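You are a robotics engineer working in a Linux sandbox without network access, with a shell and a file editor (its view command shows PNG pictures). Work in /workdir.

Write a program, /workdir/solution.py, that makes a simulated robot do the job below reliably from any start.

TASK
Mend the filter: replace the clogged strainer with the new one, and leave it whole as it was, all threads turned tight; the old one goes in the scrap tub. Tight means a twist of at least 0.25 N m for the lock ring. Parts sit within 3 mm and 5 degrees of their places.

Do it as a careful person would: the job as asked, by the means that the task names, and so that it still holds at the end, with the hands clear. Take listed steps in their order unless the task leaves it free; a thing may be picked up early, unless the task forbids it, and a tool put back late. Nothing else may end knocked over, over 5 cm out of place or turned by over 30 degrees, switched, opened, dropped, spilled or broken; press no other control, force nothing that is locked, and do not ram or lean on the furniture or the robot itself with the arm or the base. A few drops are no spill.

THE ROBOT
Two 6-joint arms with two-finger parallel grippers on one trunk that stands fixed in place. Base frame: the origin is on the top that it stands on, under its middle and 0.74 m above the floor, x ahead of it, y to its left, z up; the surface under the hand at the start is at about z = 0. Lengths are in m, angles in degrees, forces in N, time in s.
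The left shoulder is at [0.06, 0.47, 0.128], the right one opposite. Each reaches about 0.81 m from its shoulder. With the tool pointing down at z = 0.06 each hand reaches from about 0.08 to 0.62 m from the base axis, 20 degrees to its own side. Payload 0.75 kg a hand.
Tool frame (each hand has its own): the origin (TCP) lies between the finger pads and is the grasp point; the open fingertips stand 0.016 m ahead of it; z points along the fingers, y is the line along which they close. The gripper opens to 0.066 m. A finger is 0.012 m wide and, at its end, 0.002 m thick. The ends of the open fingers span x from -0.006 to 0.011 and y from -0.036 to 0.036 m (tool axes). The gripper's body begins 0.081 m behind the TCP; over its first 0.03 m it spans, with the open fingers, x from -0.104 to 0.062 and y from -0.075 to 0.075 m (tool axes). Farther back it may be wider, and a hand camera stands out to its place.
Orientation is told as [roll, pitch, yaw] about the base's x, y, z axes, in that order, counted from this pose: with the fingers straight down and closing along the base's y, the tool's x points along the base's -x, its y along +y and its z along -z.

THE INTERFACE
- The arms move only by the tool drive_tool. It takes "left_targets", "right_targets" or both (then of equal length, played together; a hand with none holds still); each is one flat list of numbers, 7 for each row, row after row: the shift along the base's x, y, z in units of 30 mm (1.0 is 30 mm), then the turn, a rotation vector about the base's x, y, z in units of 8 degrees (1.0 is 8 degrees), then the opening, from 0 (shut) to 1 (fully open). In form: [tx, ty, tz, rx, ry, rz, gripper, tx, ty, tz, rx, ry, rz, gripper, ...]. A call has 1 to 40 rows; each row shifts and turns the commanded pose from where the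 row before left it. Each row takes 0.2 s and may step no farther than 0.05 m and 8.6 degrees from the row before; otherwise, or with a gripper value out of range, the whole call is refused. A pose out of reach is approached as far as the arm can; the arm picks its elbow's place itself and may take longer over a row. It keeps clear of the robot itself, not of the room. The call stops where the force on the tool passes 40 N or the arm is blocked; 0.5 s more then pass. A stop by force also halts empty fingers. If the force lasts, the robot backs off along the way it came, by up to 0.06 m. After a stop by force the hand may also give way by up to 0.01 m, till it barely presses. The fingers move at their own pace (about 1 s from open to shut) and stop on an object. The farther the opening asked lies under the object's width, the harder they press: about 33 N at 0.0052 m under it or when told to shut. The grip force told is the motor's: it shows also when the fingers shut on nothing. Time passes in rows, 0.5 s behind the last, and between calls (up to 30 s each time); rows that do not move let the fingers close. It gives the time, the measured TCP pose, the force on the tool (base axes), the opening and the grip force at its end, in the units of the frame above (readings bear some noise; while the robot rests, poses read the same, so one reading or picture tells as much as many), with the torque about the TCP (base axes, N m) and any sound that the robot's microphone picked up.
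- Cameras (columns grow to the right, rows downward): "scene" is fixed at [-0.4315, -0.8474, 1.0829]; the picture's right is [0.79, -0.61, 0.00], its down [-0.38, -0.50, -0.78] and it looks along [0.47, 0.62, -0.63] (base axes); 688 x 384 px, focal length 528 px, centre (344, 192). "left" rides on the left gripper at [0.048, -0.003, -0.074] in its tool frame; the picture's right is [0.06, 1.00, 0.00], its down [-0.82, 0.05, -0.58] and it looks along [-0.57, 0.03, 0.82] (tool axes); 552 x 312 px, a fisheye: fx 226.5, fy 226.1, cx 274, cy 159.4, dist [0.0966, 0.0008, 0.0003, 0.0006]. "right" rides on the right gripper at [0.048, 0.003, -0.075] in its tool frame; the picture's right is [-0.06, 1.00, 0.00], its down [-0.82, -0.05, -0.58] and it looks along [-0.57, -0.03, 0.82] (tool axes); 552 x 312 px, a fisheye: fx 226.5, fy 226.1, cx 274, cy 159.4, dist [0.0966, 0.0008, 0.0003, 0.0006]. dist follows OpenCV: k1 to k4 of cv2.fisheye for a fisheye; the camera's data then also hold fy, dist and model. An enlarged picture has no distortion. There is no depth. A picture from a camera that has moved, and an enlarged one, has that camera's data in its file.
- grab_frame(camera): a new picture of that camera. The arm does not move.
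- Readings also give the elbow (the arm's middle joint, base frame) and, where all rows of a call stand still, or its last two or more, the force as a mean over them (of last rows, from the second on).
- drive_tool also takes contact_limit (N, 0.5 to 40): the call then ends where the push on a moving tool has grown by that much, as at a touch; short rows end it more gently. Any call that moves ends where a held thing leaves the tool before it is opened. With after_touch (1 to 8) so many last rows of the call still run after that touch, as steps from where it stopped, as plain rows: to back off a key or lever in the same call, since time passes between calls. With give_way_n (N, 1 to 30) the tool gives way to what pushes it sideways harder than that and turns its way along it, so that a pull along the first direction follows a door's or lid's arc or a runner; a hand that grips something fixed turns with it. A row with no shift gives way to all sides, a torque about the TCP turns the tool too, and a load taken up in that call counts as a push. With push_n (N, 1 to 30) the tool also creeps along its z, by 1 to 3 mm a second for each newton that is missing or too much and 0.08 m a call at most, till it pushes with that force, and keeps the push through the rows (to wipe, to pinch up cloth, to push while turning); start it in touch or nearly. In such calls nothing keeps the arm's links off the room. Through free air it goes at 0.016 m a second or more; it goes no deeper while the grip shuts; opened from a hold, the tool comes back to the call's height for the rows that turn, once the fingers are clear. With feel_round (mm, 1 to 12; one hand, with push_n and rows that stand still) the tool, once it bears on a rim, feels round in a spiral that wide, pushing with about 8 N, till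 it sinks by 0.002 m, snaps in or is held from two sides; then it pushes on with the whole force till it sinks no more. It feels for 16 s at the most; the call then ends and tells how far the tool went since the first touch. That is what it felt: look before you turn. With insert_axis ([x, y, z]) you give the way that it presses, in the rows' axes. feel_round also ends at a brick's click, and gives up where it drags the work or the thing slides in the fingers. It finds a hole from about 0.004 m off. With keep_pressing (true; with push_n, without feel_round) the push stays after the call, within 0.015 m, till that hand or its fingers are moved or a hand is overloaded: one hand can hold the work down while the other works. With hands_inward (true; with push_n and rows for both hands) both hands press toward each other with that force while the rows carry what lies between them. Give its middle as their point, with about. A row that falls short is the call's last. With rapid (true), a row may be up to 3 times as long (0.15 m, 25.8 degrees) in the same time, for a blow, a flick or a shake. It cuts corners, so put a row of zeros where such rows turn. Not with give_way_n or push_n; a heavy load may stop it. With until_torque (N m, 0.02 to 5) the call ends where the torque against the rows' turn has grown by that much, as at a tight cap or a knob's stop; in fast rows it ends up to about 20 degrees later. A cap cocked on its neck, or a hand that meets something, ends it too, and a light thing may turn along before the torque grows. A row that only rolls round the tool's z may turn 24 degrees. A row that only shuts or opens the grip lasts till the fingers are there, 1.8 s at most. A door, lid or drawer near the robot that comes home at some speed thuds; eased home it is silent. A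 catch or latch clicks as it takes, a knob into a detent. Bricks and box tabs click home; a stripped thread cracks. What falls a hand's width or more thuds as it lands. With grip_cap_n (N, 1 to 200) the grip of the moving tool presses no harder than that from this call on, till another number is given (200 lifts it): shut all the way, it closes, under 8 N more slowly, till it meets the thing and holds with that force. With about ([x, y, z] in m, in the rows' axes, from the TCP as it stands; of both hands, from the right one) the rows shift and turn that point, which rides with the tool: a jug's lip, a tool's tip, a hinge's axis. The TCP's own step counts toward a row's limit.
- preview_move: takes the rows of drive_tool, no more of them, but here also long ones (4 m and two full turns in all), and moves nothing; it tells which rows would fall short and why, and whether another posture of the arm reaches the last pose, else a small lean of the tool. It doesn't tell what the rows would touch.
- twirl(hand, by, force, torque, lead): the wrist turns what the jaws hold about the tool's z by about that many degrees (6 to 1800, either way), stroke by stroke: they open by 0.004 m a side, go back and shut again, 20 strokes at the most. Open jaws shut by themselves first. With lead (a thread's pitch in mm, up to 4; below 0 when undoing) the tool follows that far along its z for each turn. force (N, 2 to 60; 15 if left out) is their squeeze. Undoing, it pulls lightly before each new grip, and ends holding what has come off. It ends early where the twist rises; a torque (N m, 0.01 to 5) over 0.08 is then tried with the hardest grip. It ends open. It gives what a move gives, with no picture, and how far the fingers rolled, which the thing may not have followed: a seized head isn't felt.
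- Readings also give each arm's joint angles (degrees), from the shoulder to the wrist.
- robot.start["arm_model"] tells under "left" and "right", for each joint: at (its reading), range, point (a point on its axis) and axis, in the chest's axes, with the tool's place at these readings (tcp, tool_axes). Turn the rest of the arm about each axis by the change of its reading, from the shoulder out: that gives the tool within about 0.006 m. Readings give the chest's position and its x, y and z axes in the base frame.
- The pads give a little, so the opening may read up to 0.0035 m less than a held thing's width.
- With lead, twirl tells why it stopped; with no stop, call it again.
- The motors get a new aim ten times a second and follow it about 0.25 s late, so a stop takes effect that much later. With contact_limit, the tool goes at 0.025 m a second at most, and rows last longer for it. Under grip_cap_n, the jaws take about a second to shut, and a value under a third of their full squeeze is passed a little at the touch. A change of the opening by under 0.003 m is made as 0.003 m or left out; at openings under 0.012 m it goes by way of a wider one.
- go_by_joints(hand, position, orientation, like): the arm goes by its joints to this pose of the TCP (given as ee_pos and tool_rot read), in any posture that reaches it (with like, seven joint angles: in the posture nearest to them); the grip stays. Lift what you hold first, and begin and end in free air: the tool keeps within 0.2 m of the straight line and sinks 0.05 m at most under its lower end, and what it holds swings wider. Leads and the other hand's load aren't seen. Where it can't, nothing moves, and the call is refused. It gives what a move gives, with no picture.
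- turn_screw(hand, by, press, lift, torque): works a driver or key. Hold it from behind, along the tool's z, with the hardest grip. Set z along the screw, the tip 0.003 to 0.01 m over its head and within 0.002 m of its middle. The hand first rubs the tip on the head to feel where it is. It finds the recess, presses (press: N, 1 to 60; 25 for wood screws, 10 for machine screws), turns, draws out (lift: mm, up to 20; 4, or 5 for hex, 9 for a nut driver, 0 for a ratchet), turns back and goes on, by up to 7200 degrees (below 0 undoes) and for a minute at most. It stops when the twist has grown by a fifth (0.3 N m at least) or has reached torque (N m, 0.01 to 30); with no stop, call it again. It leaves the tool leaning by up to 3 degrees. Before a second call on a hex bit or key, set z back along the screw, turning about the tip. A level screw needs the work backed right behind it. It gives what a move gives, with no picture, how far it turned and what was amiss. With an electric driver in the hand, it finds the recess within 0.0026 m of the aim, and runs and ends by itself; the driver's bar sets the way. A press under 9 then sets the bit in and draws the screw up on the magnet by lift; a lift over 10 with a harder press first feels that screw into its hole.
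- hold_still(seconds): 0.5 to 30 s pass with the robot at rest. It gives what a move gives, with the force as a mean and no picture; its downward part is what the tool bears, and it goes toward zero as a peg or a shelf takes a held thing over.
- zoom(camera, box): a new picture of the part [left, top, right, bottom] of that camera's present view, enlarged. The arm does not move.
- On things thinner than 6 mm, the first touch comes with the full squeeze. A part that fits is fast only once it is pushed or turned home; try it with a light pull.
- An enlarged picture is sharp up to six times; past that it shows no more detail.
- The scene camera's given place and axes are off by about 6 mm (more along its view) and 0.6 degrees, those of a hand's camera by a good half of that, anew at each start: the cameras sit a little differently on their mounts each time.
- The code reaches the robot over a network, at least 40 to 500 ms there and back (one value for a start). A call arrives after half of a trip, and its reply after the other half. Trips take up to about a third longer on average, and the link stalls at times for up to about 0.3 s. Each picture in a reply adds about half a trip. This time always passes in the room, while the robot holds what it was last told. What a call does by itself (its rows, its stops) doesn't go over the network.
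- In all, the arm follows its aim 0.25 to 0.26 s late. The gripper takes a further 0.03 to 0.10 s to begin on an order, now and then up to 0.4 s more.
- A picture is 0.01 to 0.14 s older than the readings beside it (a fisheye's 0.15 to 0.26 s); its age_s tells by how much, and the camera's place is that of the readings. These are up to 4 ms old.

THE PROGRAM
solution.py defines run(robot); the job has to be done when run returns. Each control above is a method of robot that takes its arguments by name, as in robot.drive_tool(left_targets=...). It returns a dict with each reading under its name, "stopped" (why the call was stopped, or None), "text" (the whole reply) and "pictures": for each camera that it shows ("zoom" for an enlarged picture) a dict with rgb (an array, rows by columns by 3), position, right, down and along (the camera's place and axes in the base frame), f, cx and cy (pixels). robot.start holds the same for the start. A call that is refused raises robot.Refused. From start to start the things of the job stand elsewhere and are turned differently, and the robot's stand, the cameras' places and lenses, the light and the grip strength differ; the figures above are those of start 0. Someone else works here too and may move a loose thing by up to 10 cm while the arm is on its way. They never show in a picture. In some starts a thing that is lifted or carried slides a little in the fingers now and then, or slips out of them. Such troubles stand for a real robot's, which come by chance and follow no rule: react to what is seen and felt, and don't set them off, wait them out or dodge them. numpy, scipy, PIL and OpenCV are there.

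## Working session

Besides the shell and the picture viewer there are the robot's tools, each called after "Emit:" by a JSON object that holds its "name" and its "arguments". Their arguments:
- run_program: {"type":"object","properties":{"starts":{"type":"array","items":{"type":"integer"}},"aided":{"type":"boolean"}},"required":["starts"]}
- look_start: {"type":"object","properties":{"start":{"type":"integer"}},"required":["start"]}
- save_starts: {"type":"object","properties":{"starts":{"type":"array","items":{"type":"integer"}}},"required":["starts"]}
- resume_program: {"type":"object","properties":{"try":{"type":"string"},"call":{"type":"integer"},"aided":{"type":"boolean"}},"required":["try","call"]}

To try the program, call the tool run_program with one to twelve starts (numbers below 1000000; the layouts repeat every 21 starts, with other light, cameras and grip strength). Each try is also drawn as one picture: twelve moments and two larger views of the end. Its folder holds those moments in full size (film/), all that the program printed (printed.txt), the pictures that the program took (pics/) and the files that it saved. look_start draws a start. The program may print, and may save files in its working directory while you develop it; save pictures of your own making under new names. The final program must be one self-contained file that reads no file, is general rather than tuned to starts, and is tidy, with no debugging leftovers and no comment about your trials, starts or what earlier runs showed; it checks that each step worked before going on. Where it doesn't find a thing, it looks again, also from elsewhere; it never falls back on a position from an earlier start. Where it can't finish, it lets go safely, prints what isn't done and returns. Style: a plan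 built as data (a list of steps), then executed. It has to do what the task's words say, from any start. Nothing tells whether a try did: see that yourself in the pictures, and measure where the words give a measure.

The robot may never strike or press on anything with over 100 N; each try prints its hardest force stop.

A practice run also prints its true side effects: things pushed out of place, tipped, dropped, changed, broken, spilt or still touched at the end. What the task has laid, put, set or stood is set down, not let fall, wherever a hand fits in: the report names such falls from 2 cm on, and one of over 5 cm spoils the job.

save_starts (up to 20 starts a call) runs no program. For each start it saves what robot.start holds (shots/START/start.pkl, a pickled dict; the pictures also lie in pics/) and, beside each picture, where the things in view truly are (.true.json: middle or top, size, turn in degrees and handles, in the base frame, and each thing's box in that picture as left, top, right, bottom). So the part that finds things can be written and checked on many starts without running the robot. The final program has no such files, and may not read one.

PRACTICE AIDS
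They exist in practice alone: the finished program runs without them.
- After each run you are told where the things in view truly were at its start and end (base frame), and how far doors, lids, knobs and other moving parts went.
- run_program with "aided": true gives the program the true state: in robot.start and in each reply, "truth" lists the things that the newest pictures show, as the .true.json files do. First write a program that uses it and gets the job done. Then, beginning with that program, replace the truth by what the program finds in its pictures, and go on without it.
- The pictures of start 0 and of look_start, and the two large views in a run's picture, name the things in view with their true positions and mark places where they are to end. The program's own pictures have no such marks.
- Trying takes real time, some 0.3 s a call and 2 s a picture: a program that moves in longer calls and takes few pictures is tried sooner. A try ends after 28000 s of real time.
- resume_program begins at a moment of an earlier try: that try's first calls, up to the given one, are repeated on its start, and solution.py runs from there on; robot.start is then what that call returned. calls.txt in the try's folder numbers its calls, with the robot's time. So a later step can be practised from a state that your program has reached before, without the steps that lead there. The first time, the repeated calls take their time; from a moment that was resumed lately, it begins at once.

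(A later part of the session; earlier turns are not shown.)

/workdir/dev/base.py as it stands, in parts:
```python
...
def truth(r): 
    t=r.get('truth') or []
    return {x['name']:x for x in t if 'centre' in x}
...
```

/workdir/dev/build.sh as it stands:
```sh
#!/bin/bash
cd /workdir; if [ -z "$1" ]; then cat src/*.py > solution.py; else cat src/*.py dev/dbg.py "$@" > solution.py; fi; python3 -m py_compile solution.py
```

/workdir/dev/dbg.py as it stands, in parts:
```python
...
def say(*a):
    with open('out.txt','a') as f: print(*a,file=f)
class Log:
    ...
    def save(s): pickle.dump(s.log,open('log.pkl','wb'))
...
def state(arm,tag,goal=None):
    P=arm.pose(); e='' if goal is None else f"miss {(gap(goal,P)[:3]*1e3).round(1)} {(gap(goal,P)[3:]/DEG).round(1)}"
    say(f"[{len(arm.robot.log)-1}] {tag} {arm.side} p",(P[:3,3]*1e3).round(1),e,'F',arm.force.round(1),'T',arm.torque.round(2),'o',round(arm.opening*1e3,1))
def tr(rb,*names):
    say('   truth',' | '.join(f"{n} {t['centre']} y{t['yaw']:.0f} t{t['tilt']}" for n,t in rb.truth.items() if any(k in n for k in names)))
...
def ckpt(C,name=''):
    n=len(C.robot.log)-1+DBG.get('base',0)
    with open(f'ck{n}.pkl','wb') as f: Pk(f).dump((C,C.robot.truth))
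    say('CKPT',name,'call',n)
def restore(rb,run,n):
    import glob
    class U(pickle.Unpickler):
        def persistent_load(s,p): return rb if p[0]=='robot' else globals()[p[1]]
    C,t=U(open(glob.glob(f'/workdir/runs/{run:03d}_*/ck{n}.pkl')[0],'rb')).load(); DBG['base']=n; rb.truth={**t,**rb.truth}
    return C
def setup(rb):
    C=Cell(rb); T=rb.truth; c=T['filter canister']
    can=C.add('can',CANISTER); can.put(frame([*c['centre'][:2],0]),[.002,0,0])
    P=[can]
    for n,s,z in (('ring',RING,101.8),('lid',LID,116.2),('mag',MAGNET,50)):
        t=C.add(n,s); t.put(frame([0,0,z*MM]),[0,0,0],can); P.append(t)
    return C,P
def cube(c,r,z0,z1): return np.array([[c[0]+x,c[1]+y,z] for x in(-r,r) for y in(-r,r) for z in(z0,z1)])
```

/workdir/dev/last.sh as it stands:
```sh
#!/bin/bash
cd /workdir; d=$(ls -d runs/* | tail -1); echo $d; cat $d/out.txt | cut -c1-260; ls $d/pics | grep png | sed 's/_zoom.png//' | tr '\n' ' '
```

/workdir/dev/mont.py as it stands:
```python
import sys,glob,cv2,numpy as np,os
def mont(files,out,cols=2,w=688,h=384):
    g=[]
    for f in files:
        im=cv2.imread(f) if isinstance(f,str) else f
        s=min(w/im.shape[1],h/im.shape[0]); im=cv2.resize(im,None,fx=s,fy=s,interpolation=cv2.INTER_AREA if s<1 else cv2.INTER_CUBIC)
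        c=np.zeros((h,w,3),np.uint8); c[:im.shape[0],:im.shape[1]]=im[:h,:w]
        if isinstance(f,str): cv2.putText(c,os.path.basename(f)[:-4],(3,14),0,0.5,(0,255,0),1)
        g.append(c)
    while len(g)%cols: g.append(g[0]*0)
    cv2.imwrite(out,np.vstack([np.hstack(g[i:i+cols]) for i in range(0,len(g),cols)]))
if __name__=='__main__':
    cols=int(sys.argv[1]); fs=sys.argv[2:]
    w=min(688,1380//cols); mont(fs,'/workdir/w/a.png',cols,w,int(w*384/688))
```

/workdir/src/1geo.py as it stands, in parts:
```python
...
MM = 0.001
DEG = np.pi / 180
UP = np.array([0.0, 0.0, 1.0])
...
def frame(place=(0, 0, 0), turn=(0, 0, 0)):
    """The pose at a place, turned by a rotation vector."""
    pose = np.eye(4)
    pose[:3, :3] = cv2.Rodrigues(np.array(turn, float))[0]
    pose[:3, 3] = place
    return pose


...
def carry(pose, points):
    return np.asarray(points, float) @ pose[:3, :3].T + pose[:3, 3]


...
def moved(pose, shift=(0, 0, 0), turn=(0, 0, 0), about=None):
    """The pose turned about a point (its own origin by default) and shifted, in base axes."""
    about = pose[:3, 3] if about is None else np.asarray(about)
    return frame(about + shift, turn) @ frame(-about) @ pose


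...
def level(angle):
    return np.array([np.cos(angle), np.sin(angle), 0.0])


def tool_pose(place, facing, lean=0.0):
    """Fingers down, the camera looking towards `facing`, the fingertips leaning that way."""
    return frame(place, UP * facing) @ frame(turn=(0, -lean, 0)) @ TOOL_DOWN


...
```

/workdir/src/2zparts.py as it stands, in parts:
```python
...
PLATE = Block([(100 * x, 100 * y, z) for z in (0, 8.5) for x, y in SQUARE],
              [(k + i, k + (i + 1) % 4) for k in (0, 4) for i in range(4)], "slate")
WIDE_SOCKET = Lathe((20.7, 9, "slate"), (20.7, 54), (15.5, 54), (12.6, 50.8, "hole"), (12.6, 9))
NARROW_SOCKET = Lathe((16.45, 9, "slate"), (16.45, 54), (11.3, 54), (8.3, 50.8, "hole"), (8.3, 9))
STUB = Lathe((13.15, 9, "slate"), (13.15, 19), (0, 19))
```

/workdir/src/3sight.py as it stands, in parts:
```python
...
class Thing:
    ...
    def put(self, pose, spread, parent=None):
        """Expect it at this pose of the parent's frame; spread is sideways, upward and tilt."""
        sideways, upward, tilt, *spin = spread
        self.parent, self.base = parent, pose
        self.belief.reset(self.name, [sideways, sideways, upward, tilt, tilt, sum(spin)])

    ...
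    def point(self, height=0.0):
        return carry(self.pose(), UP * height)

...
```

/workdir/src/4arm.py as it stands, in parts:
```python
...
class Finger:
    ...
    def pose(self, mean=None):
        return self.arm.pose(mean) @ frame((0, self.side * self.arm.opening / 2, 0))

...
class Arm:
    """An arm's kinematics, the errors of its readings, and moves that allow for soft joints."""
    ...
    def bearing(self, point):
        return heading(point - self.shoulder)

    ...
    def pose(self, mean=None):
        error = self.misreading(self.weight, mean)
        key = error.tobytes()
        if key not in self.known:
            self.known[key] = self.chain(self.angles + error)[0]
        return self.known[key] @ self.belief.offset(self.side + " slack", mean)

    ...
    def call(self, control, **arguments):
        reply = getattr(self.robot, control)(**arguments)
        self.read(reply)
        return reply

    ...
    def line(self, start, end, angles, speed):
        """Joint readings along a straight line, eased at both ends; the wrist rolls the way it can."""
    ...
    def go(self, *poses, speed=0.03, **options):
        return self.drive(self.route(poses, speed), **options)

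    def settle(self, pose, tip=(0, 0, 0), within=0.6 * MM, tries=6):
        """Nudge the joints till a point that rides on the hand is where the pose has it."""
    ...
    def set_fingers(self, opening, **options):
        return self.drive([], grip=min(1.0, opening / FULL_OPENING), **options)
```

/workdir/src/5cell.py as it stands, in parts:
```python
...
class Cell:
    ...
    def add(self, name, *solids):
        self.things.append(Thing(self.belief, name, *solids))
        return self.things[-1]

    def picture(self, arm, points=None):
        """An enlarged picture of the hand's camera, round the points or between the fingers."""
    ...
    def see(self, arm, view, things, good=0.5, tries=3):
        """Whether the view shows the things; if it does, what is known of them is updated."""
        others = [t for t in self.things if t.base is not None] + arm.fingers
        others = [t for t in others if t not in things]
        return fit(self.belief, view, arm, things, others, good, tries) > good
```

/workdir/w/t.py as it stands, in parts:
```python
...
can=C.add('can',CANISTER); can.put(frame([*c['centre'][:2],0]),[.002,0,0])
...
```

View /workdir/w/a.png

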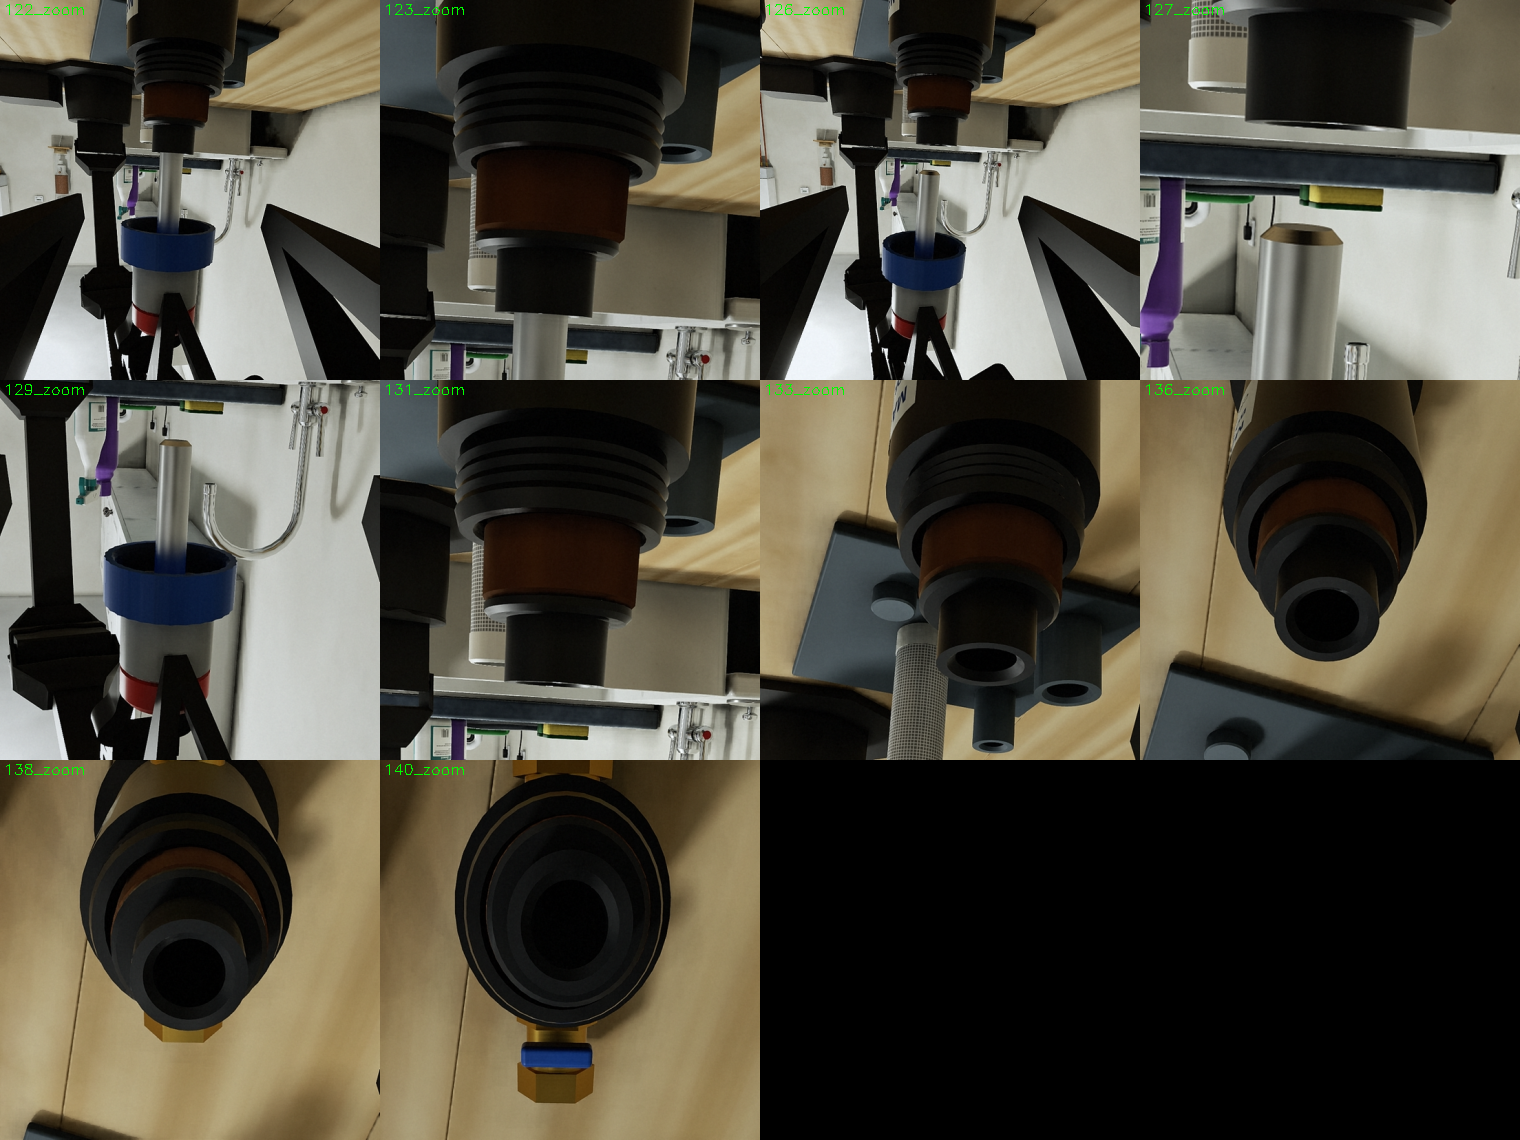

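```bash
cd /workdir; cat > w/lay.py <<'EOF'
import json,glob,numpy as np,cv2
def load(s):
    T={}
    for f in glob.glob(f'shots/{s}/pics/*.true.json'):
        for t in json.load(open(f))['things']:
            if 'centre' in t: T[t['name']]=t
    return T
def rect(t):
    a=np.radians(t['yaw']); R=np.array([[np.cos(a),-np.sin(a)],[np.sin(a),np.cos(a)]]); h=np.array(t['size'][:2])/2
    return np.array([t['centre'][:2]+R@(h*[x,y]) for x,y in((1,1),(-1,1),(-1,-1),(1,-1))])
ims=[]
for s in range(20):
    T=load(s); im=np.full((330,250,3),255,np.uint8)
    P=lambda p:(int(20+p[0]*330),int(165-p[1]*330))
    c=np.array(T['filter canister']['centre'][:2]) if 'filter canister' in T else np.array(T['red magnet']['centre'][:2])
    out=f"{s:2d} c{c} rL{np.hypot(*(c-[.06,.47])):.2f} rR{np.hypot(*(c-[.06,-.47])):.2f}"
    for n,col in (('scrap tub',(0,200,220)),('service board',(120,90,60)),('filter canister',(0,0,0)),('strainer',(0,160,0)),('leaflet',(180,180,180))):
        if n in T:
            r=rect(T[n]); cv2.polylines(im,[np.array([P(p) for p in r])],True,col,1,cv2.LINE_AA)
            if n!='filter canister': out+=f" {n[:7]} d{-cv2.pointPolygonTest((r*1000).astype(np.float32),tuple(c*1000),True):.0f}"
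            else: out+=f" yaw{T[n]['yaw']:.0f}"
    for y in (.47,-.47): cv2.line(im,P([.06,y]),P(c),(0,0,255),1,cv2.LINE_AA)
    cv2.circle(im,P([0,0]),12,(0,0,0),1); cv2.putText(im,str(s),(200,320),0,.6,(0,0,0),1); ims.append(im); print(out)
ims.append(im*0+255)
cv2.imwrite('w/a.png',np.vstack([np.hstack(ims[i:i+7]) for i in range(0,21,7)]))
EOF
python3 w/lay.py
```

```text
 0 c[0.129 0.023] rL0.45 rR0.50 scrap t d142 service d165 yaw-78 straine d235 leaflet d174
 1 c[0.254 0.066] rL0.45 rR0.57 scrap t d120 service d162 yaw-108 straine d272 leaflet d173
 2 c[0.291 0.056] rL0.47 rR0.57 scrap t d160 service d158 yaw-81 straine d253 leaflet d236
 3 c[0.257 0.055] rL0.46 rR0.56 scrap t d113 service d153 yaw-93 straine d305 leaflet d180
 4 c[0.222 0.054] rL0.45 rR0.55 scrap t d116 service d185 yaw-91 straine d281 leaflet d176
 5 c[0.281 0.09 ] rL0.44 rR0.60 scrap t d133 service d216 yaw-99 straine d323 leaflet d215
 6 c[0.199 0.03 ] rL0.46 rR0.52 scrap t d105 service d168 yaw-88 straine d298 leaflet d169
 7 c[ 0.304 -0.009] rL0.54 rR0.52 scrap t d189 service d164 yaw-79 straine d315 leaflet d195
 8 c[0.28 0.07] rL0.46 rR0.58 scrap t d125 service d176 yaw-95 straine d275 leaflet d258
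 9 c[0.273 0.076] rL0.45 rR0.59 scrap t d130 service d166 yaw-94 straine d233 leaflet d175
10 c[ 0.212 -0.009] rL0.50 rR0.49 scrap t d131 service d153 yaw-109 straine d244 leaflet d123
11 c[0.185 0.019] rL0.47 rR0.50 scrap t d126 service d160 yaw-100 straine d229 leaflet d180
12 c[0.186 0.079] rL0.41 rR0.56 scrap t d115 service d213 yaw-86 straine d335 leaflet d145
13 c[0.139 0.024] rL0.45 rR0.50 scrap t d124 service d177 yaw-102 straine d309 leaflet d201
14 c[0.317 0.078] rL0.47 rR0.61 scrap t d157 service d180 yaw-76 straine d221 leaflet d171
15 c[0.27  0.091] rL0.43 rR0.60 scrap t d116 service d215 yaw-91 straine d354 leaflet d173
16 c[0.223 0.004] rL0.49 rR0.50 scrap t d125 service d160 yaw-92 straine d178 leaflet d212
17 c[0.234 0.041] rL0.46 rR0.54 scrap t d117 service d193 yaw-96 straine d277 leaflet d140
18 c[0.245 0.008] rL0.50 rR0.51 scrap t d123 service d155 yaw-73 straine d87 leaflet d197
19 c[0.199 0.066] rL0.43 rR0.55 scrap t d117 service d191 yaw-80 straine d294 leaflet d210
```

View /workdir/w/a.png

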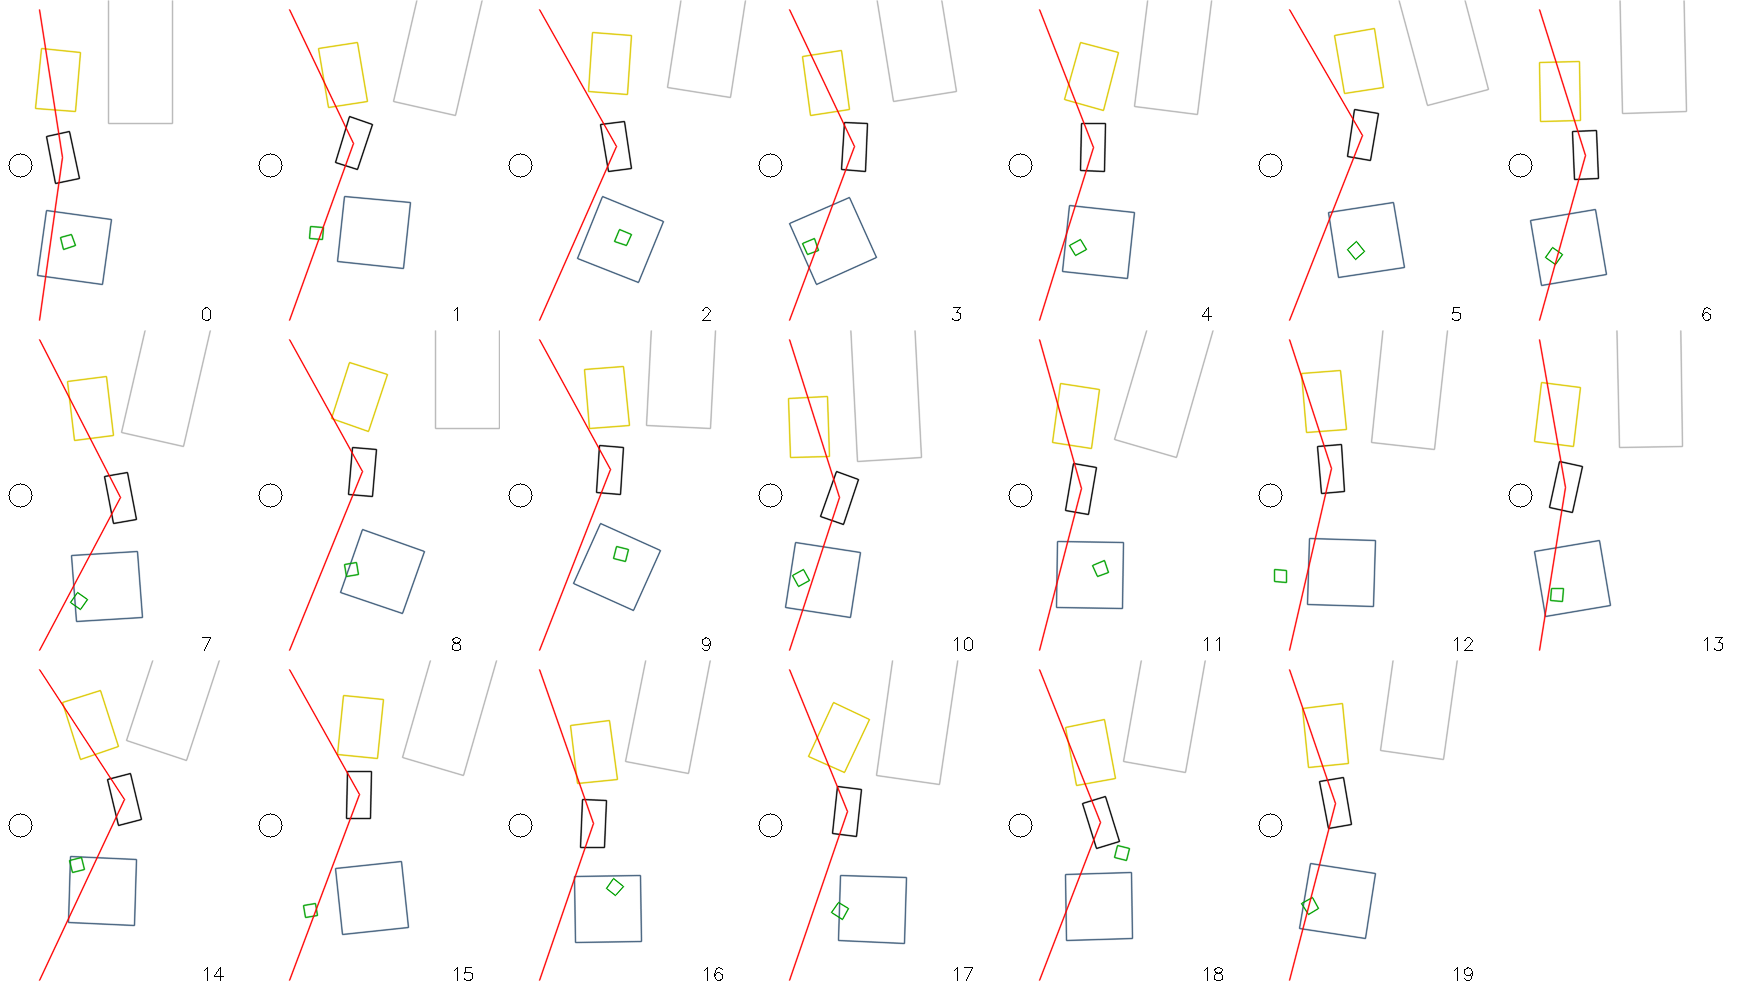

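```bash
cd /workdir
cat >> dev/dbg.py <<'EOF'
_call=Arm.call; DBG['servo']=[]
def _c(self,control,**kw):
    r=_call(self,control,**kw)
    DBG['servo'].append(dict(n=len(self.robot.log)-1,side=self.side,aim=self.aim.copy(),angles=self.angles.copy(),F=self.force.copy(),T=self.torque.copy(),stopped=r['stopped'],opening=self.opening))
    pickle.dump(DBG['servo'],open('servo.pkl','wb'))
    return r
Arm.call=_c
def yaws(rb): return [rb.truth[n]['yaw'] for n in ('filter canister','lock ring')],rb.truth['filter canister']['centre'],rb.truth['filter canister']['tilt']
EOF
cat > dev/e11.py <<'EOF'
def run(robot):
    rb=Log(robot); DBG['rb']=rb
    try:
        C,P=setup(rb); L,R=C.left,C.right; can,ring,lid,mag=P
        c=can.point(); a=L.bearing(c); b=R.bearing(c)
        R.go(tool_pose([.22,-.3,.3],b,10*DEG))
        g=tool_pose(c-0.06*level(a)+UP*0.25,a); L.go(g)
        v=C.picture(L); C.see(L,v,L.fingers,0.7,6); C.see(L,v,P)
        def over(z,roll=0): return tool_pose(can.point(z),a+roll*DEG)
        L.go(over(0.195)); C.see(L,C.picture(L),P)
        L.go(over(0.15)); C.see(L,C.picture(L),P)
        L.go(over(0.123),speed=0.015); L.settle(over(0.123)); C.see(L,C.picture(L),P)
        L.set_fingers(0); state(L,'shut'); ckpt(C)
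        def rows(shift=(0,0,0),roll=0,n=2):
            L.aim=moved(L.aim,shift,UP*roll*DEG)
            L.call('drive_tool',left_targets=[float(x) for x in [*np.array(shift)/0.03/n,0,0,roll/8/n,0]*n+[0]*7*2])
        for k in range(8):
            rows(roll=2); state(L,f'roll{2*k+2}'); C.picture(L); say(yaws(rb))
        for k in range(4):
            rows(roll=-4); state(L,f'back'); C.picture(L); say(yaws(rb))
        for k in range(4):
            rows(shift=-UP*0.004); state(L,f'push'); C.picture(L); say(yaws(rb))
        for k in range(8):
            rows(roll=2.5); state(L,f'roll{2.5*k+2.5}'); C.picture(L); say(yaws(rb))
    finally: rb.save()
EOF
dev/build.sh dev/e11.py
```

```text
(no output)
```

Emit:
{"name": "run_program", "arguments": {"starts": [5,7], "aided": true}}

```text
start 5: the program ran to its end; ended at 58 s after 64 calls; force stops 0; side effects: mf ring is still touched; picture: runs/015_start5/film.png
truly, at the start (base frame, m): filter canister middle [0.281, 0.09, 0.058], turned -99.0 degrees; strainer middle [0.261, -0.259, 0.069], turned -50.0 degrees; filter lid middle [0.281, 0.09, 0.136], turned -99.0 degrees; lock ring middle [0.281, 0.09, 0.112], turned -99.0 degrees; red magnet middle [0.281, 0.09, 0.111], turned -99.0 degrees; scrap tub top [0.27, 0.314, 0.004], turned -81.0 degrees; leaflet middle [0.516, 0.407, 0.133], turned -75.0 degrees; scrap tub middle [0.27, 0.314, 0.025], turned -81.0 degrees; service board middle [0.292, -0.228, 0.027], turned -81.0 degrees
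truly, at the end (base frame, m): filter canister middle [0.284, 0.09, 0.058], turned -80.0 degrees; strainer middle [0.261, -0.259, 0.069], turned -50.0 degrees; filter lid middle [0.284, 0.09, 0.136], turned -79.0 degrees; lock ring middle [0.284, 0.09, 0.112], turned -78.0 degrees; red magnet middle [0.284, 0.09, 0.111], turned -79.0 degrees; scrap tub top [0.27, 0.314, 0.004], turned -81.0 degrees; scrap tub middle [0.27, 0.314, 0.025], turned -81.0 degrees; service board middle [0.292, -0.228, 0.027], turned -81.0 degrees; leaflet middle [0.516, 0.407, 0.133], turned -75.0 degrees

start 7: the program ran to its end; ended at 65 s after 62 calls; force stops 0; side effects: mf ring is still touched; picture: runs/015_start7/film.png
truly, at the start (base frame, m): filter canister middle [0.304, -0.009, 0.058], turned -79.0 degrees; strainer middle [0.179, -0.322, 0.069], turned -34.0 degrees; filter lid middle [0.304, -0.009, 0.136], turned -79.0 degrees; lock ring middle [0.304, -0.009, 0.112], turned -79.0 degrees; red magnet middle [0.304, -0.009, 0.111], turned -79.0 degrees; scrap tub top [0.214, 0.261, 0.004], turned -83.0 degrees; scrap tub middle [0.214, 0.261, 0.025], turned -83.0 degrees; leaflet middle [0.449, 0.373, 0.133], turned -103.0 degrees; service board middle [0.263, -0.277, 0.027], turned -86.0 degrees
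truly, at the end (base frame, m): filter canister middle [0.308, -0.014, 0.058], turned -62.0 degrees; strainer middle [0.179, -0.322, 0.069], turned -34.0 degrees; filter lid middle [0.308, -0.014, 0.136], turned -61.0 degrees; lock ring middle [0.308, -0.014, 0.112], turned -60.0 degrees; red magnet middle [0.308, -0.014, 0.111], turned -61.0 degrees; scrap tub top [0.214, 0.261, 0.004], turned -83.0 degrees; service board middle [0.263, -0.277, 0.027], turned -86.0 degrees; scrap tub middle [0.214, 0.261, 0.025], turned -83.0 degrees; leaflet middle [0.449, 0.373, 0.133], turned -103.0 degrees
```

```bash
cd /workdir; for d in runs/015*; do echo $d; grep -v fit $d/out.txt | paste - - | cut -c1-200; done
```

```text
runs/015_start5
[16] shut left p [281.9  90.1 125.2]  F [ 1.6 -3.9  0.1] T [-0.1  -0.04 -0.06] o 58.5	CKPT  call 16
[17] roll2 left p [282.1  90.2 125.2]  F [ 2.  -4.1  0. ] T [ 0.08 -0.04 -0.13] o 58.5	([-97.0, -97.0], [0.281, 0.091, 0.058], 0)
[19] roll4 left p [282.7  90.  125.2]  F [ 1.6 -3.3  0.2] T [ 0.14 -0.04 -0.14] o 58.5	([-95.0, -95.0], [0.282, 0.091, 0.058], 0)
[21] roll6 left p [282.2  90.5 125.4]  F [ 0.8 -3.   0.1] T [-0.11  0.3  -0.08] o 58.5	([-93.0, -93.0], [0.281, 0.091, 0.058], 0)
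[23] roll8 left p [281.7  90.7 125.4]  F [-0.  -1.1 -0.2] T [-0.32  0.2  -0.05] o 58.5	([-90.0, -90.0], [0.281, 0.092, 0.058], 0)
[25] roll10 left p [281.3  91.1 125.3]  F [ 0.8 -1.9  1.2] T [-0.02  0.24 -0.11] o 58.5	([-89.0, -89.0], [0.28, 0.092, 0.058], 0)
[27] roll12 left p [280.7  90.8 125.2]  F [ 0.6 -1.7  0.9] T [-0.02  0.28 -0.15] o 58.5	([-87.0, -87.0], [0.28, 0.091, 0.058], 0)
[29] roll14 left p [280.2  90.9 125.3]  F [-0.8 -0.7 -0. ] T [-0.29  0.19 -0.1 ] o 58.5	([-85.0, -85.0], [0.279, 0.092, 0.058], 0)
[31] roll16 left p [280.   90.6 125.6]  F [-0.7 -0.6 -0. ] T [-0.38  0.19 -0.07] o 58.5	([-83.0, -83.0], [0.279, 0.091, 0.058], 0)
[33] back left p [281.   90.  125.4]  F [ 1.2 -2.9 -0.3] T [-0.09  0.18  0.06] o 58.5	([-86.0, -86.0], [0.28, 0.09, 0.058], 0)
[35] back left p [280.7  91.2 125.6]  F [-0.1 -0.6  0.1] T [-0.19  0.03  0.07] o 58.5	([-90.0, -90.0], [0.28, 0.092, 0.058], 0)
[37] back left p [280.2  91.9 125.3]  F [-0.9  0.7 -0.1] T [-0.02  0.31  0.01] o 58.5	([-94.0, -94.0], [0.279, 0.093, 0.058], 0)
[39] back left p [280.7  92.4 125.2]  F [-1.1  1.2 -0.8] T [-0.18 -0.04  0.05] o 58.5	([-98.0, -98.0], [0.28, 0.093, 0.058], 0)
[41] push left p [281.1  91.8 125.1]  F [0.  0.2 2.1] T [ 0.05  0.24 -0.01] o 58.5	([-98.0, -98.0], [0.28, 0.093, 0.058], 0)
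[43] push left p [281.4  91.2 125.1]  F [-1.1  0.6  7.3] T [0.21 0.03 0.06] o 58.5	([-98.0, -98.0], [0.281, 0.092, 0.058], 0)
[45] push left p [281.5  90.8 125.1]  F [-1.6  0.2 10.3] T [0.29 0.02 0.  ] o 58.5	([-98.0, -97.0], [0.281, 0.092, 0.058], 0)
[47] push left p [281.5  90.6 125.1]  F [-2.4  2.4 13.7] T [0.25 0.06 0.03] o 58.5	([-98.0, -97.0], [0.281, 0.091, 0.058], 0)
[49] roll2.5 left p [282.1  89.7 124.9]  F [-1.2  1.3 11. ] T [ 0.17  0.03 -0.25] o 58.5	([-96.0, -96.0], [0.281, 0.09, 0.058], 0)
[51] roll5.0 left p [283.   88.9 125.1]  F [-0.7  0.2 11.2] T [ 0.11 -0.09 -0.16] o 58.2	([-93.0, -93.0], [0.282, 0.089, 0.058], 0)
[53] roll7.5 left p [283.2  89.  125.1]  F [-0.2 -0.4 11.1] T [ 0.01  0.16 -0.24] o 58.2	([-91.0, -90.0], [0.282, 0.089, 0.058], 0)
[55] roll10.0 left p [283.6  88.7 125. ]  F [ 0.2 -0.6 11.5] T [-0.09  0.09 -0.24] o 58.2	([-88.0, -88.0], [0.283, 0.089, 0.058], 0)
[57] roll12.5 left p [283.7  88.9 124.9]  F [ 0.4 -0.5 11.4] T [ 0.04  0.26 -0.29] o 58.2	([-86.0, -85.0], [0.283, 0.089, 0.058], 0)
[59] roll15.0 left p [284.1  88.9 124.9]  F [ 0.6 -0.3 11.2] T [ 0.41 -0.17 -0.21] o 58.2	([-84.0, -83.0], [0.283, 0.089, 0.058], 0)
[61] roll17.5 left p [284.5  88.9 124.9]  F [ 0.8 -0.4 10.6] T [ 0.44 -0.16 -0.17] o 58.2	([-82.0, -80.0], [0.284, 0.089, 0.058], 0)
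[63] roll20.0 left p [285.   89.1 124.9]  F [ 0.8 -0.3 11.1] T [ 0.46 -0.11 -0.18] o 58.2	([-80.0, -78.0], [0.284, 0.09, 0.058], 0)
runs/015_start7
[14] shut left p [303.7  -7.7 122.8]  F [-3.   5.2 -0.4] T [-0.03 -0.02  0.03] o 58.6	CKPT  call 14
[15] roll2 left p [303.8  -7.8 122.8]  F [-2.   3.3 -0.2] T [ 0.05  0.03 -0.12] o 58.6	([-78.0, -78.0], [0.304, -0.009, 0.058], 0)
[17] roll4 left p [303.9  -8.  122.8]  F [-1.8  3.4 -0. ] T [ 0.03 -0.01 -0.12] o 58.6	([-76.0, -76.0], [0.304, -0.009, 0.058], 0)
[19] roll6 left p [304.4  -9.1 122.9]  F [ 0.3 -1.2  2.4] T [ 0.02 -0.04 -0.14] o 58.6	([-74.0, -74.0], [0.305, -0.01, 0.058], 0)
[21] roll8 left p [303.9  -9.6 122.9]  F [-0.7  0.1  2.9] T [-0.13  0.32 -0.15] o 58.6	([-72.0, -72.0], [0.304, -0.011, 0.058], 0)
[23] roll10 left p [303.1  -9.9 123. ]  F [-1.6  2.2  1.3] T [-0.22  0.25 -0.14] o 58.6	([-70.0, -70.0], [0.303, -0.011, 0.058], 0)
[25] roll12 left p [302.6 -10.3 122.9]  F [ 0.4 -2.1  4.4] T [-0.09  0.28 -0.14] o 58.6	([-69.0, -68.0], [0.303, -0.012, 0.058], 0)
[27] roll14 left p [302.3 -10.4 122.8]  F [-1.8  1.6  1.5] T [-0.13  0.29 -0.13] o 58.6	([-67.0, -66.0], [0.302, -0.012, 0.058], 0)
[29] roll16 left p [302.  -10.6 122.8]  F [-1.   0.2  2. ] T [-0.07  0.28 -0.14] o 58.6	([-65.0, -64.0], [0.302, -0.012, 0.058], 0)
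[31] back left p [302.1 -10.8 122.8]  F [-2.6  3.3  0.2] T [-0.27  0.2   0.09] o 58.6	([-68.0, -67.0], [0.302, -0.012, 0.058], 0)
[33] back left p [302.5 -11.1 122.9]  F [-1.3  0.8  0.6] T [-0.16  0.09  0.19] o 58.6	([-71.0, -71.0], [0.303, -0.013, 0.058], 0)
[35] back left p [301.9  -9.8 122.8]  F [-2.2  2.2  1.1] T [0.13 0.01 0.15] o 58.6	([-75.0, -75.0], [0.302, -0.011, 0.058], 0)
[37] back left p [303.   -8.9 123. ]  F [-3.   5.1  0. ] T [-0.05 -0.07  0.11] o 58.6	([-79.0, -79.0], [0.303, -0.01, 0.058], 0)
[39] push left p [303.1  -9.1 122.9]  F [-0.8  1.3  6.7] T [0.24 0.02 0.12] o 58.6	([-79.0, -79.0], [0.304, -0.01, 0.058], 0)
[41] push left p [303.9 -10.4 122.6]  F [-0.1 -0.4 11. ] T [0.24 0.08 0.08] o 58.6	([-79.0, -79.0], [0.304, -0.012, 0.058], 0)
[43] push left p [303.8 -10.4 122.6]  F [-0.4 -0.4 12.5] T [0.21 0.03 0.03] o 58.6	([-79.0, -79.0], [0.304, -0.012, 0.058], 0)
[45] push left p [303.8 -10.5 122.5]  F [-1.5  1.6 13.7] T [ 0.25 -0.02  0.05] o 58.6	([-79.0, -79.0], [0.304, -0.012, 0.058], 0)
[47] roll2.5 left p [304.1 -11.3 122.4]  F [ 0.4 -1.4 14.1] T [ 0.26 -0.06 -0.24] o 58.6	([-78.0, -77.0], [0.305, -0.013, 0.058], 0)
[49] roll5.0 left p [304.4 -11.7 122.4]  F [-0.3 -0.1 11.8] T [ 0.19 -0.09 -0.21] o 58.6	([-75.0, -75.0], [0.305, -0.013, 0.058], 0)
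[51] roll7.5 left p [305.1 -11.9 122.4]  F [ 0.9 -1.3 12.4] T [ 0.24 -0.16 -0.23] o 58.6	([-73.0, -72.0], [0.306, -0.013, 0.058], 0)
[53] roll10.0 left p [305.8 -12.5 122.2]  F [ 1.7 -2.9 13.4] T [ 0.27 -0.11 -0.18] o 58.6	([-71.0, -70.0], [0.306, -0.014, 0.058], 0)
[55] roll12.5 left p [305.9 -12.8 122.3]  F [ 1.1 -2.2 13.3] T [ 0.1   0.12 -0.25] o 58.6	([-68.0, -67.0], [0.307, -0.014, 0.058], 0)
[57] roll15.0 left p [306.1 -12.5 122.3]  F [-0.8  1.8  9.2] T [ 0.15 -0.23 -0.19] o 58.6	([-66.0, -65.0], [0.307, -0.014, 0.058], 0)
[59] roll17.5 left p [306.9 -12.8 122.4]  F [ 0.7 -1.2 12.3] T [ 0.24 -0.03 -0.21] o 58.6	([-64.0, -63.0], [0.307, -0.014, 0.058], 0)
[61] roll20.0 left p [307.4 -12.8 122.4]  F [-0.4  1.5  9.3] T [ 0.08 -0.24 -0.21] o 58.6	([-62.0, -60.0], [0.308, -0.014, 0.058], 0)
```

```bash
cd /workdir
cat >> dev/dbg.py <<'EOF'
def board(C):
    b=C.robot.truth['service board']
    bd=C.add('board',PLATE); bd.put(frame([*b['centre'][:2],0],UP*(b['yaw']+90)*DEG),[.002,0,0,1*DEG]); B=[bd]
    for n,s,xy in (('wide',WIDE_SOCKET,(58.3,58.5)),('narrow',NARROW_SOCKET,(60,-60)),('stub',STUB,(-56,52.5))):
        t=C.add(n,s); t.put(frame([xy[0]*MM,xy[1]*MM,0]),[.001,0,0],bd); B.append(t)
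    return B
EOF
cat > dev/e12.py <<'EOF'
def run(robot):
    rb=Log(robot); DBG['rb']=rb
    try:
        C=restore(rb,14,116); L,R=C.left,C.right; can,ring,lid,mag=P=C.things[:4]
        c=np.array([.130,.021,0]); a=L.bearing(c); b=R.bearing(c)
        for t in (ring,lid,mag): t.base=None
        B=board(C); bd,wide,narrow,stub=B
        n=narrow.point(); f=R.bearing(n)
        R.go(tool_pose(n-0.07*level(f)+UP*0.27,f)); C.see(R,C.picture(R),B,0.3); tr(rb,'red','lid')
        n=narrow.point(); g=tool_pose(n+UP*0.175,f); R.go(g); R.settle(g); C.picture(R); tr(rb,'red','lid'); say(n)
        g=tool_pose(n+UP*0.105,f); R.go(g,speed=0.01,contact_limit=6,free=False); state(R,'down',g); C.picture(R); tr(rb,'red','lid')
        R.set_fingers(0.066); R.go(tool_pose(n+UP*0.18,f)); C.picture(R); tr(rb,'red','lid','ring')
        R.go(tool_pose(n+UP*0.25,f),tool_pose(c-0.11*level(b)+UP*0.22,b,65*DEG))
        def over(z,lean=0): return tool_pose(c+UP*z,a,lean)@frame((-0.0025,0,0))
        L.set_fingers(0.045); L.go(over(0.154),speed=0.015); L.settle(over(0.154)); C.picture(L); L.set_fingers(0,grip_cap_n=15); state(L,'sheath')
        L.go(over(0.18),over(0.275),speed=0.02); state(L,'up'); C.picture(L); C.picture(R,cube(c,0.02,0.15,0.28)); C.picture(R,cube(c,0.02,0.14,0.19)); C.picture(R,cube(c,0.02,0.23,0.28)); tr(rb,'sheath','clog')
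        t=np.array([.112,.2,0]); L.go(tool_pose(t+UP*0.275,a),tool_pose(t+UP*0.13,a)); C.picture(R,cube(c,0.025,0.1,0.135)); L.set_fingers(0.066)
        L.go(tool_pose(t+UP*0.2,a),over(0.2)); C.picture(L,cube(c,0.025,0.1,0.135))
        L.go(over(0.136),speed=0.015); L.settle(over(0.136)); C.picture(L); L.set_fingers(0,grip_cap_n=15); state(L,'old')
        L.go(over(0.16),over(0.27),speed=0.02); state(L,'up'); C.picture(L); C.picture(R,cube(c,0.02,0.14,0.27)); C.picture(R,cube(c,0.025,0.10,0.17)); tr(rb,'sheath','clog')
        L.go(tool_pose([.15,.14,.25],a,-20*DEG)); 
        C.picture(R,carry(L.pose(),cube([0,0],0.025,0.0,0.13)))
        for back,z,lean in ((0.07,0.18,45),(0.03,0.19,20),(-0.03,0.18,0)):
            R.go(tool_pose(c-back*level(b)+UP*z,b,lean*DEG)); C.picture(R,cube(c,0.03,0.10,0.12)); tr(rb,'canister')
        ckpt(C)
    finally: rb.save()
EOF
dev/build.sh dev/e12.py
```

```text
(no output)
```

Emit:
{"name": "resume_program", "arguments": {"try": "014_start0", "call": 116, "aided": true}}

```text
start 0: the program ran to its end; ended at 360 s after 57 calls; force stops 0; side effects: mf scrap was pushed out of place; mf clogged is still touched; picture: runs/016_start0/film.png
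truly, at the start (base frame, m): filter canister middle [0.129, 0.023, 0.058], turned -78.0 degrees; strainer middle [0.145, -0.233, 0.069], turned -163.0 degrees; filter lid middle [0.129, 0.023, 0.136], turned -78.0 degrees; lock ring middle [0.129, 0.023, 0.112], turned -78.0 degrees; red magnet middle [0.129, 0.023, 0.111], turned -78.0 degrees; scrap tub top [0.116, 0.257, 0.004], turned -95.0 degrees; leaflet middle [0.365, 0.337, 0.133], turned -90.0 degrees; plug middle [0.542, -0.71, 0.134], turned -90.0 degrees; scrap tub middle [0.116, 0.257, 0.025], turned -95.0 degrees; service board middle [0.165, -0.25, 0.027], turned -98.0 degrees
truly, at the end (base frame, m): filter canister middle [0.13, 0.02, 0.058], turned -78.0 degrees; strainer middle [0.144, -0.234, 0.069], turned -163.0 degrees; magnet sheath middle [0.111, 0.2, 0.059], turned -78.0 degrees; filter lid middle [0.215, -0.318, 0.039], turned -36.0 degrees; lock ring middle [0.214, -0.319, 0.02], turned 80.0 degrees; red magnet middle [0.215, -0.318, 0.07], turned -31.0 degrees; clogged strainer middle [0.156, 0.179, 0.197], turned -78.0 degrees; scrap tub top [0.112, 0.19, 0.004], turned -94.0 degrees; scrap tub middle [0.112, 0.19, 0.025], turned -94.0 degrees; leaflet middle [0.365, 0.337, 0.133], turned -90.0 degrees; service board middle [0.165, -0.25, 0.027], turned -98.0 degrees
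```

```bash
/workdir/dev/last.sh; cd /workdir; python3 - <<'EOF'
import sys,glob; sys.path.insert(0,'/workdir/dev')
from mont import mont
mont(sorted(glob.glob('/workdir/runs/016*/pics/*.png'))[1:],'/workdir/w/a.png',5,310,310)
EOF
```

```text
runs/016_start0
  fit1 call2 right ['board', 'wide', 'narrow', 'stub'] 0.28 FAIL moved [0. 0. 0.] [0. 0.] 0.4s
   truth filter lid [0.159, -0.369, 0.256] y-29 t2 | red magnet [0.159, -0.368, 0.232] y-29 t2
   truth filter lid [0.212, -0.321, 0.156] y-29 t0 | red magnet [0.212, -0.321, 0.132] y-29 t0
[ 0.2161 -0.3178  0.    ]
   # 11 drive_tool stopped in row 10 (right hand): the force on the tool changed by as much as was asked; the commanded pose now lies on the row's line, as far along as the tool got ['heard: pop', "stopped in row 10 (right hand): the force on the tool changed 
[11] down right p [ 215.7 -318.3  109. ] miss [-0.3 -0.6  4. ] [-0.9  0.8 -0.5] F [-0.9 -0.5 -2.5] T [ 0.05 -0.02  0.04] o 42.2
   truth filter lid [0.212, -0.321, 0.091] y-30 t0 | red magnet [0.213, -0.319, 0.07] y-31 t2
   truth filter lid [0.215, -0.318, 0.039] y-36 t0 | lock ring [0.214, -0.319, 0.02] y80 t0 | red magnet [0.215, -0.318, 0.07] y-31 t0
[26] sheath left p [131.2  17.3 155.9]  F [-0.2 -0.9 -1. ] T [ 0.03 -0.01 -0.01] o 24.2
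[27] up left p [128.7  19.3 270.5]  F [-0.4  6.1 -4. ] T [-0.06  0.02  0.01] o 24.2
   truth magnet sheath [0.127, 0.025, 0.21] y-78 t1 | clogged strainer [0.13, 0.021, 0.072] y-78 t0
[45] old left p [132.8  16.4 139.7]  F [ 0.3 -3.8  0.1] T [-0.04  0.05 -0.02] o 36.3
[46] up left p [129.7  19.1 265. ]  F [-0.2  6.5 -3.8] T [-0.04  0.01 -0.04] o 36.3
   truth magnet sheath [0.111, 0.2, 0.059] y-78 t0 | clogged strainer [0.128, 0.022, 0.198] y-78 t1
   truth filter canister [0.13, 0.02, 0.058] y-78 t0
   truth filter canister [0.13, 0.02, 0.058] y-78 t0
   # 56 drive_tool None ['right hand out of reach, approached as far as the arm can: row 2 (row 2: the arm would meet the other arm; short by 0.011 m and 4.0 degrees)']
   truth filter canister [0.13, 0.02, 0.058] y-78 t0
CKPT  call 173
144 153 155 158 169 172 173 174 175 178 181 190 193 194 195 197 199 201 203 
```

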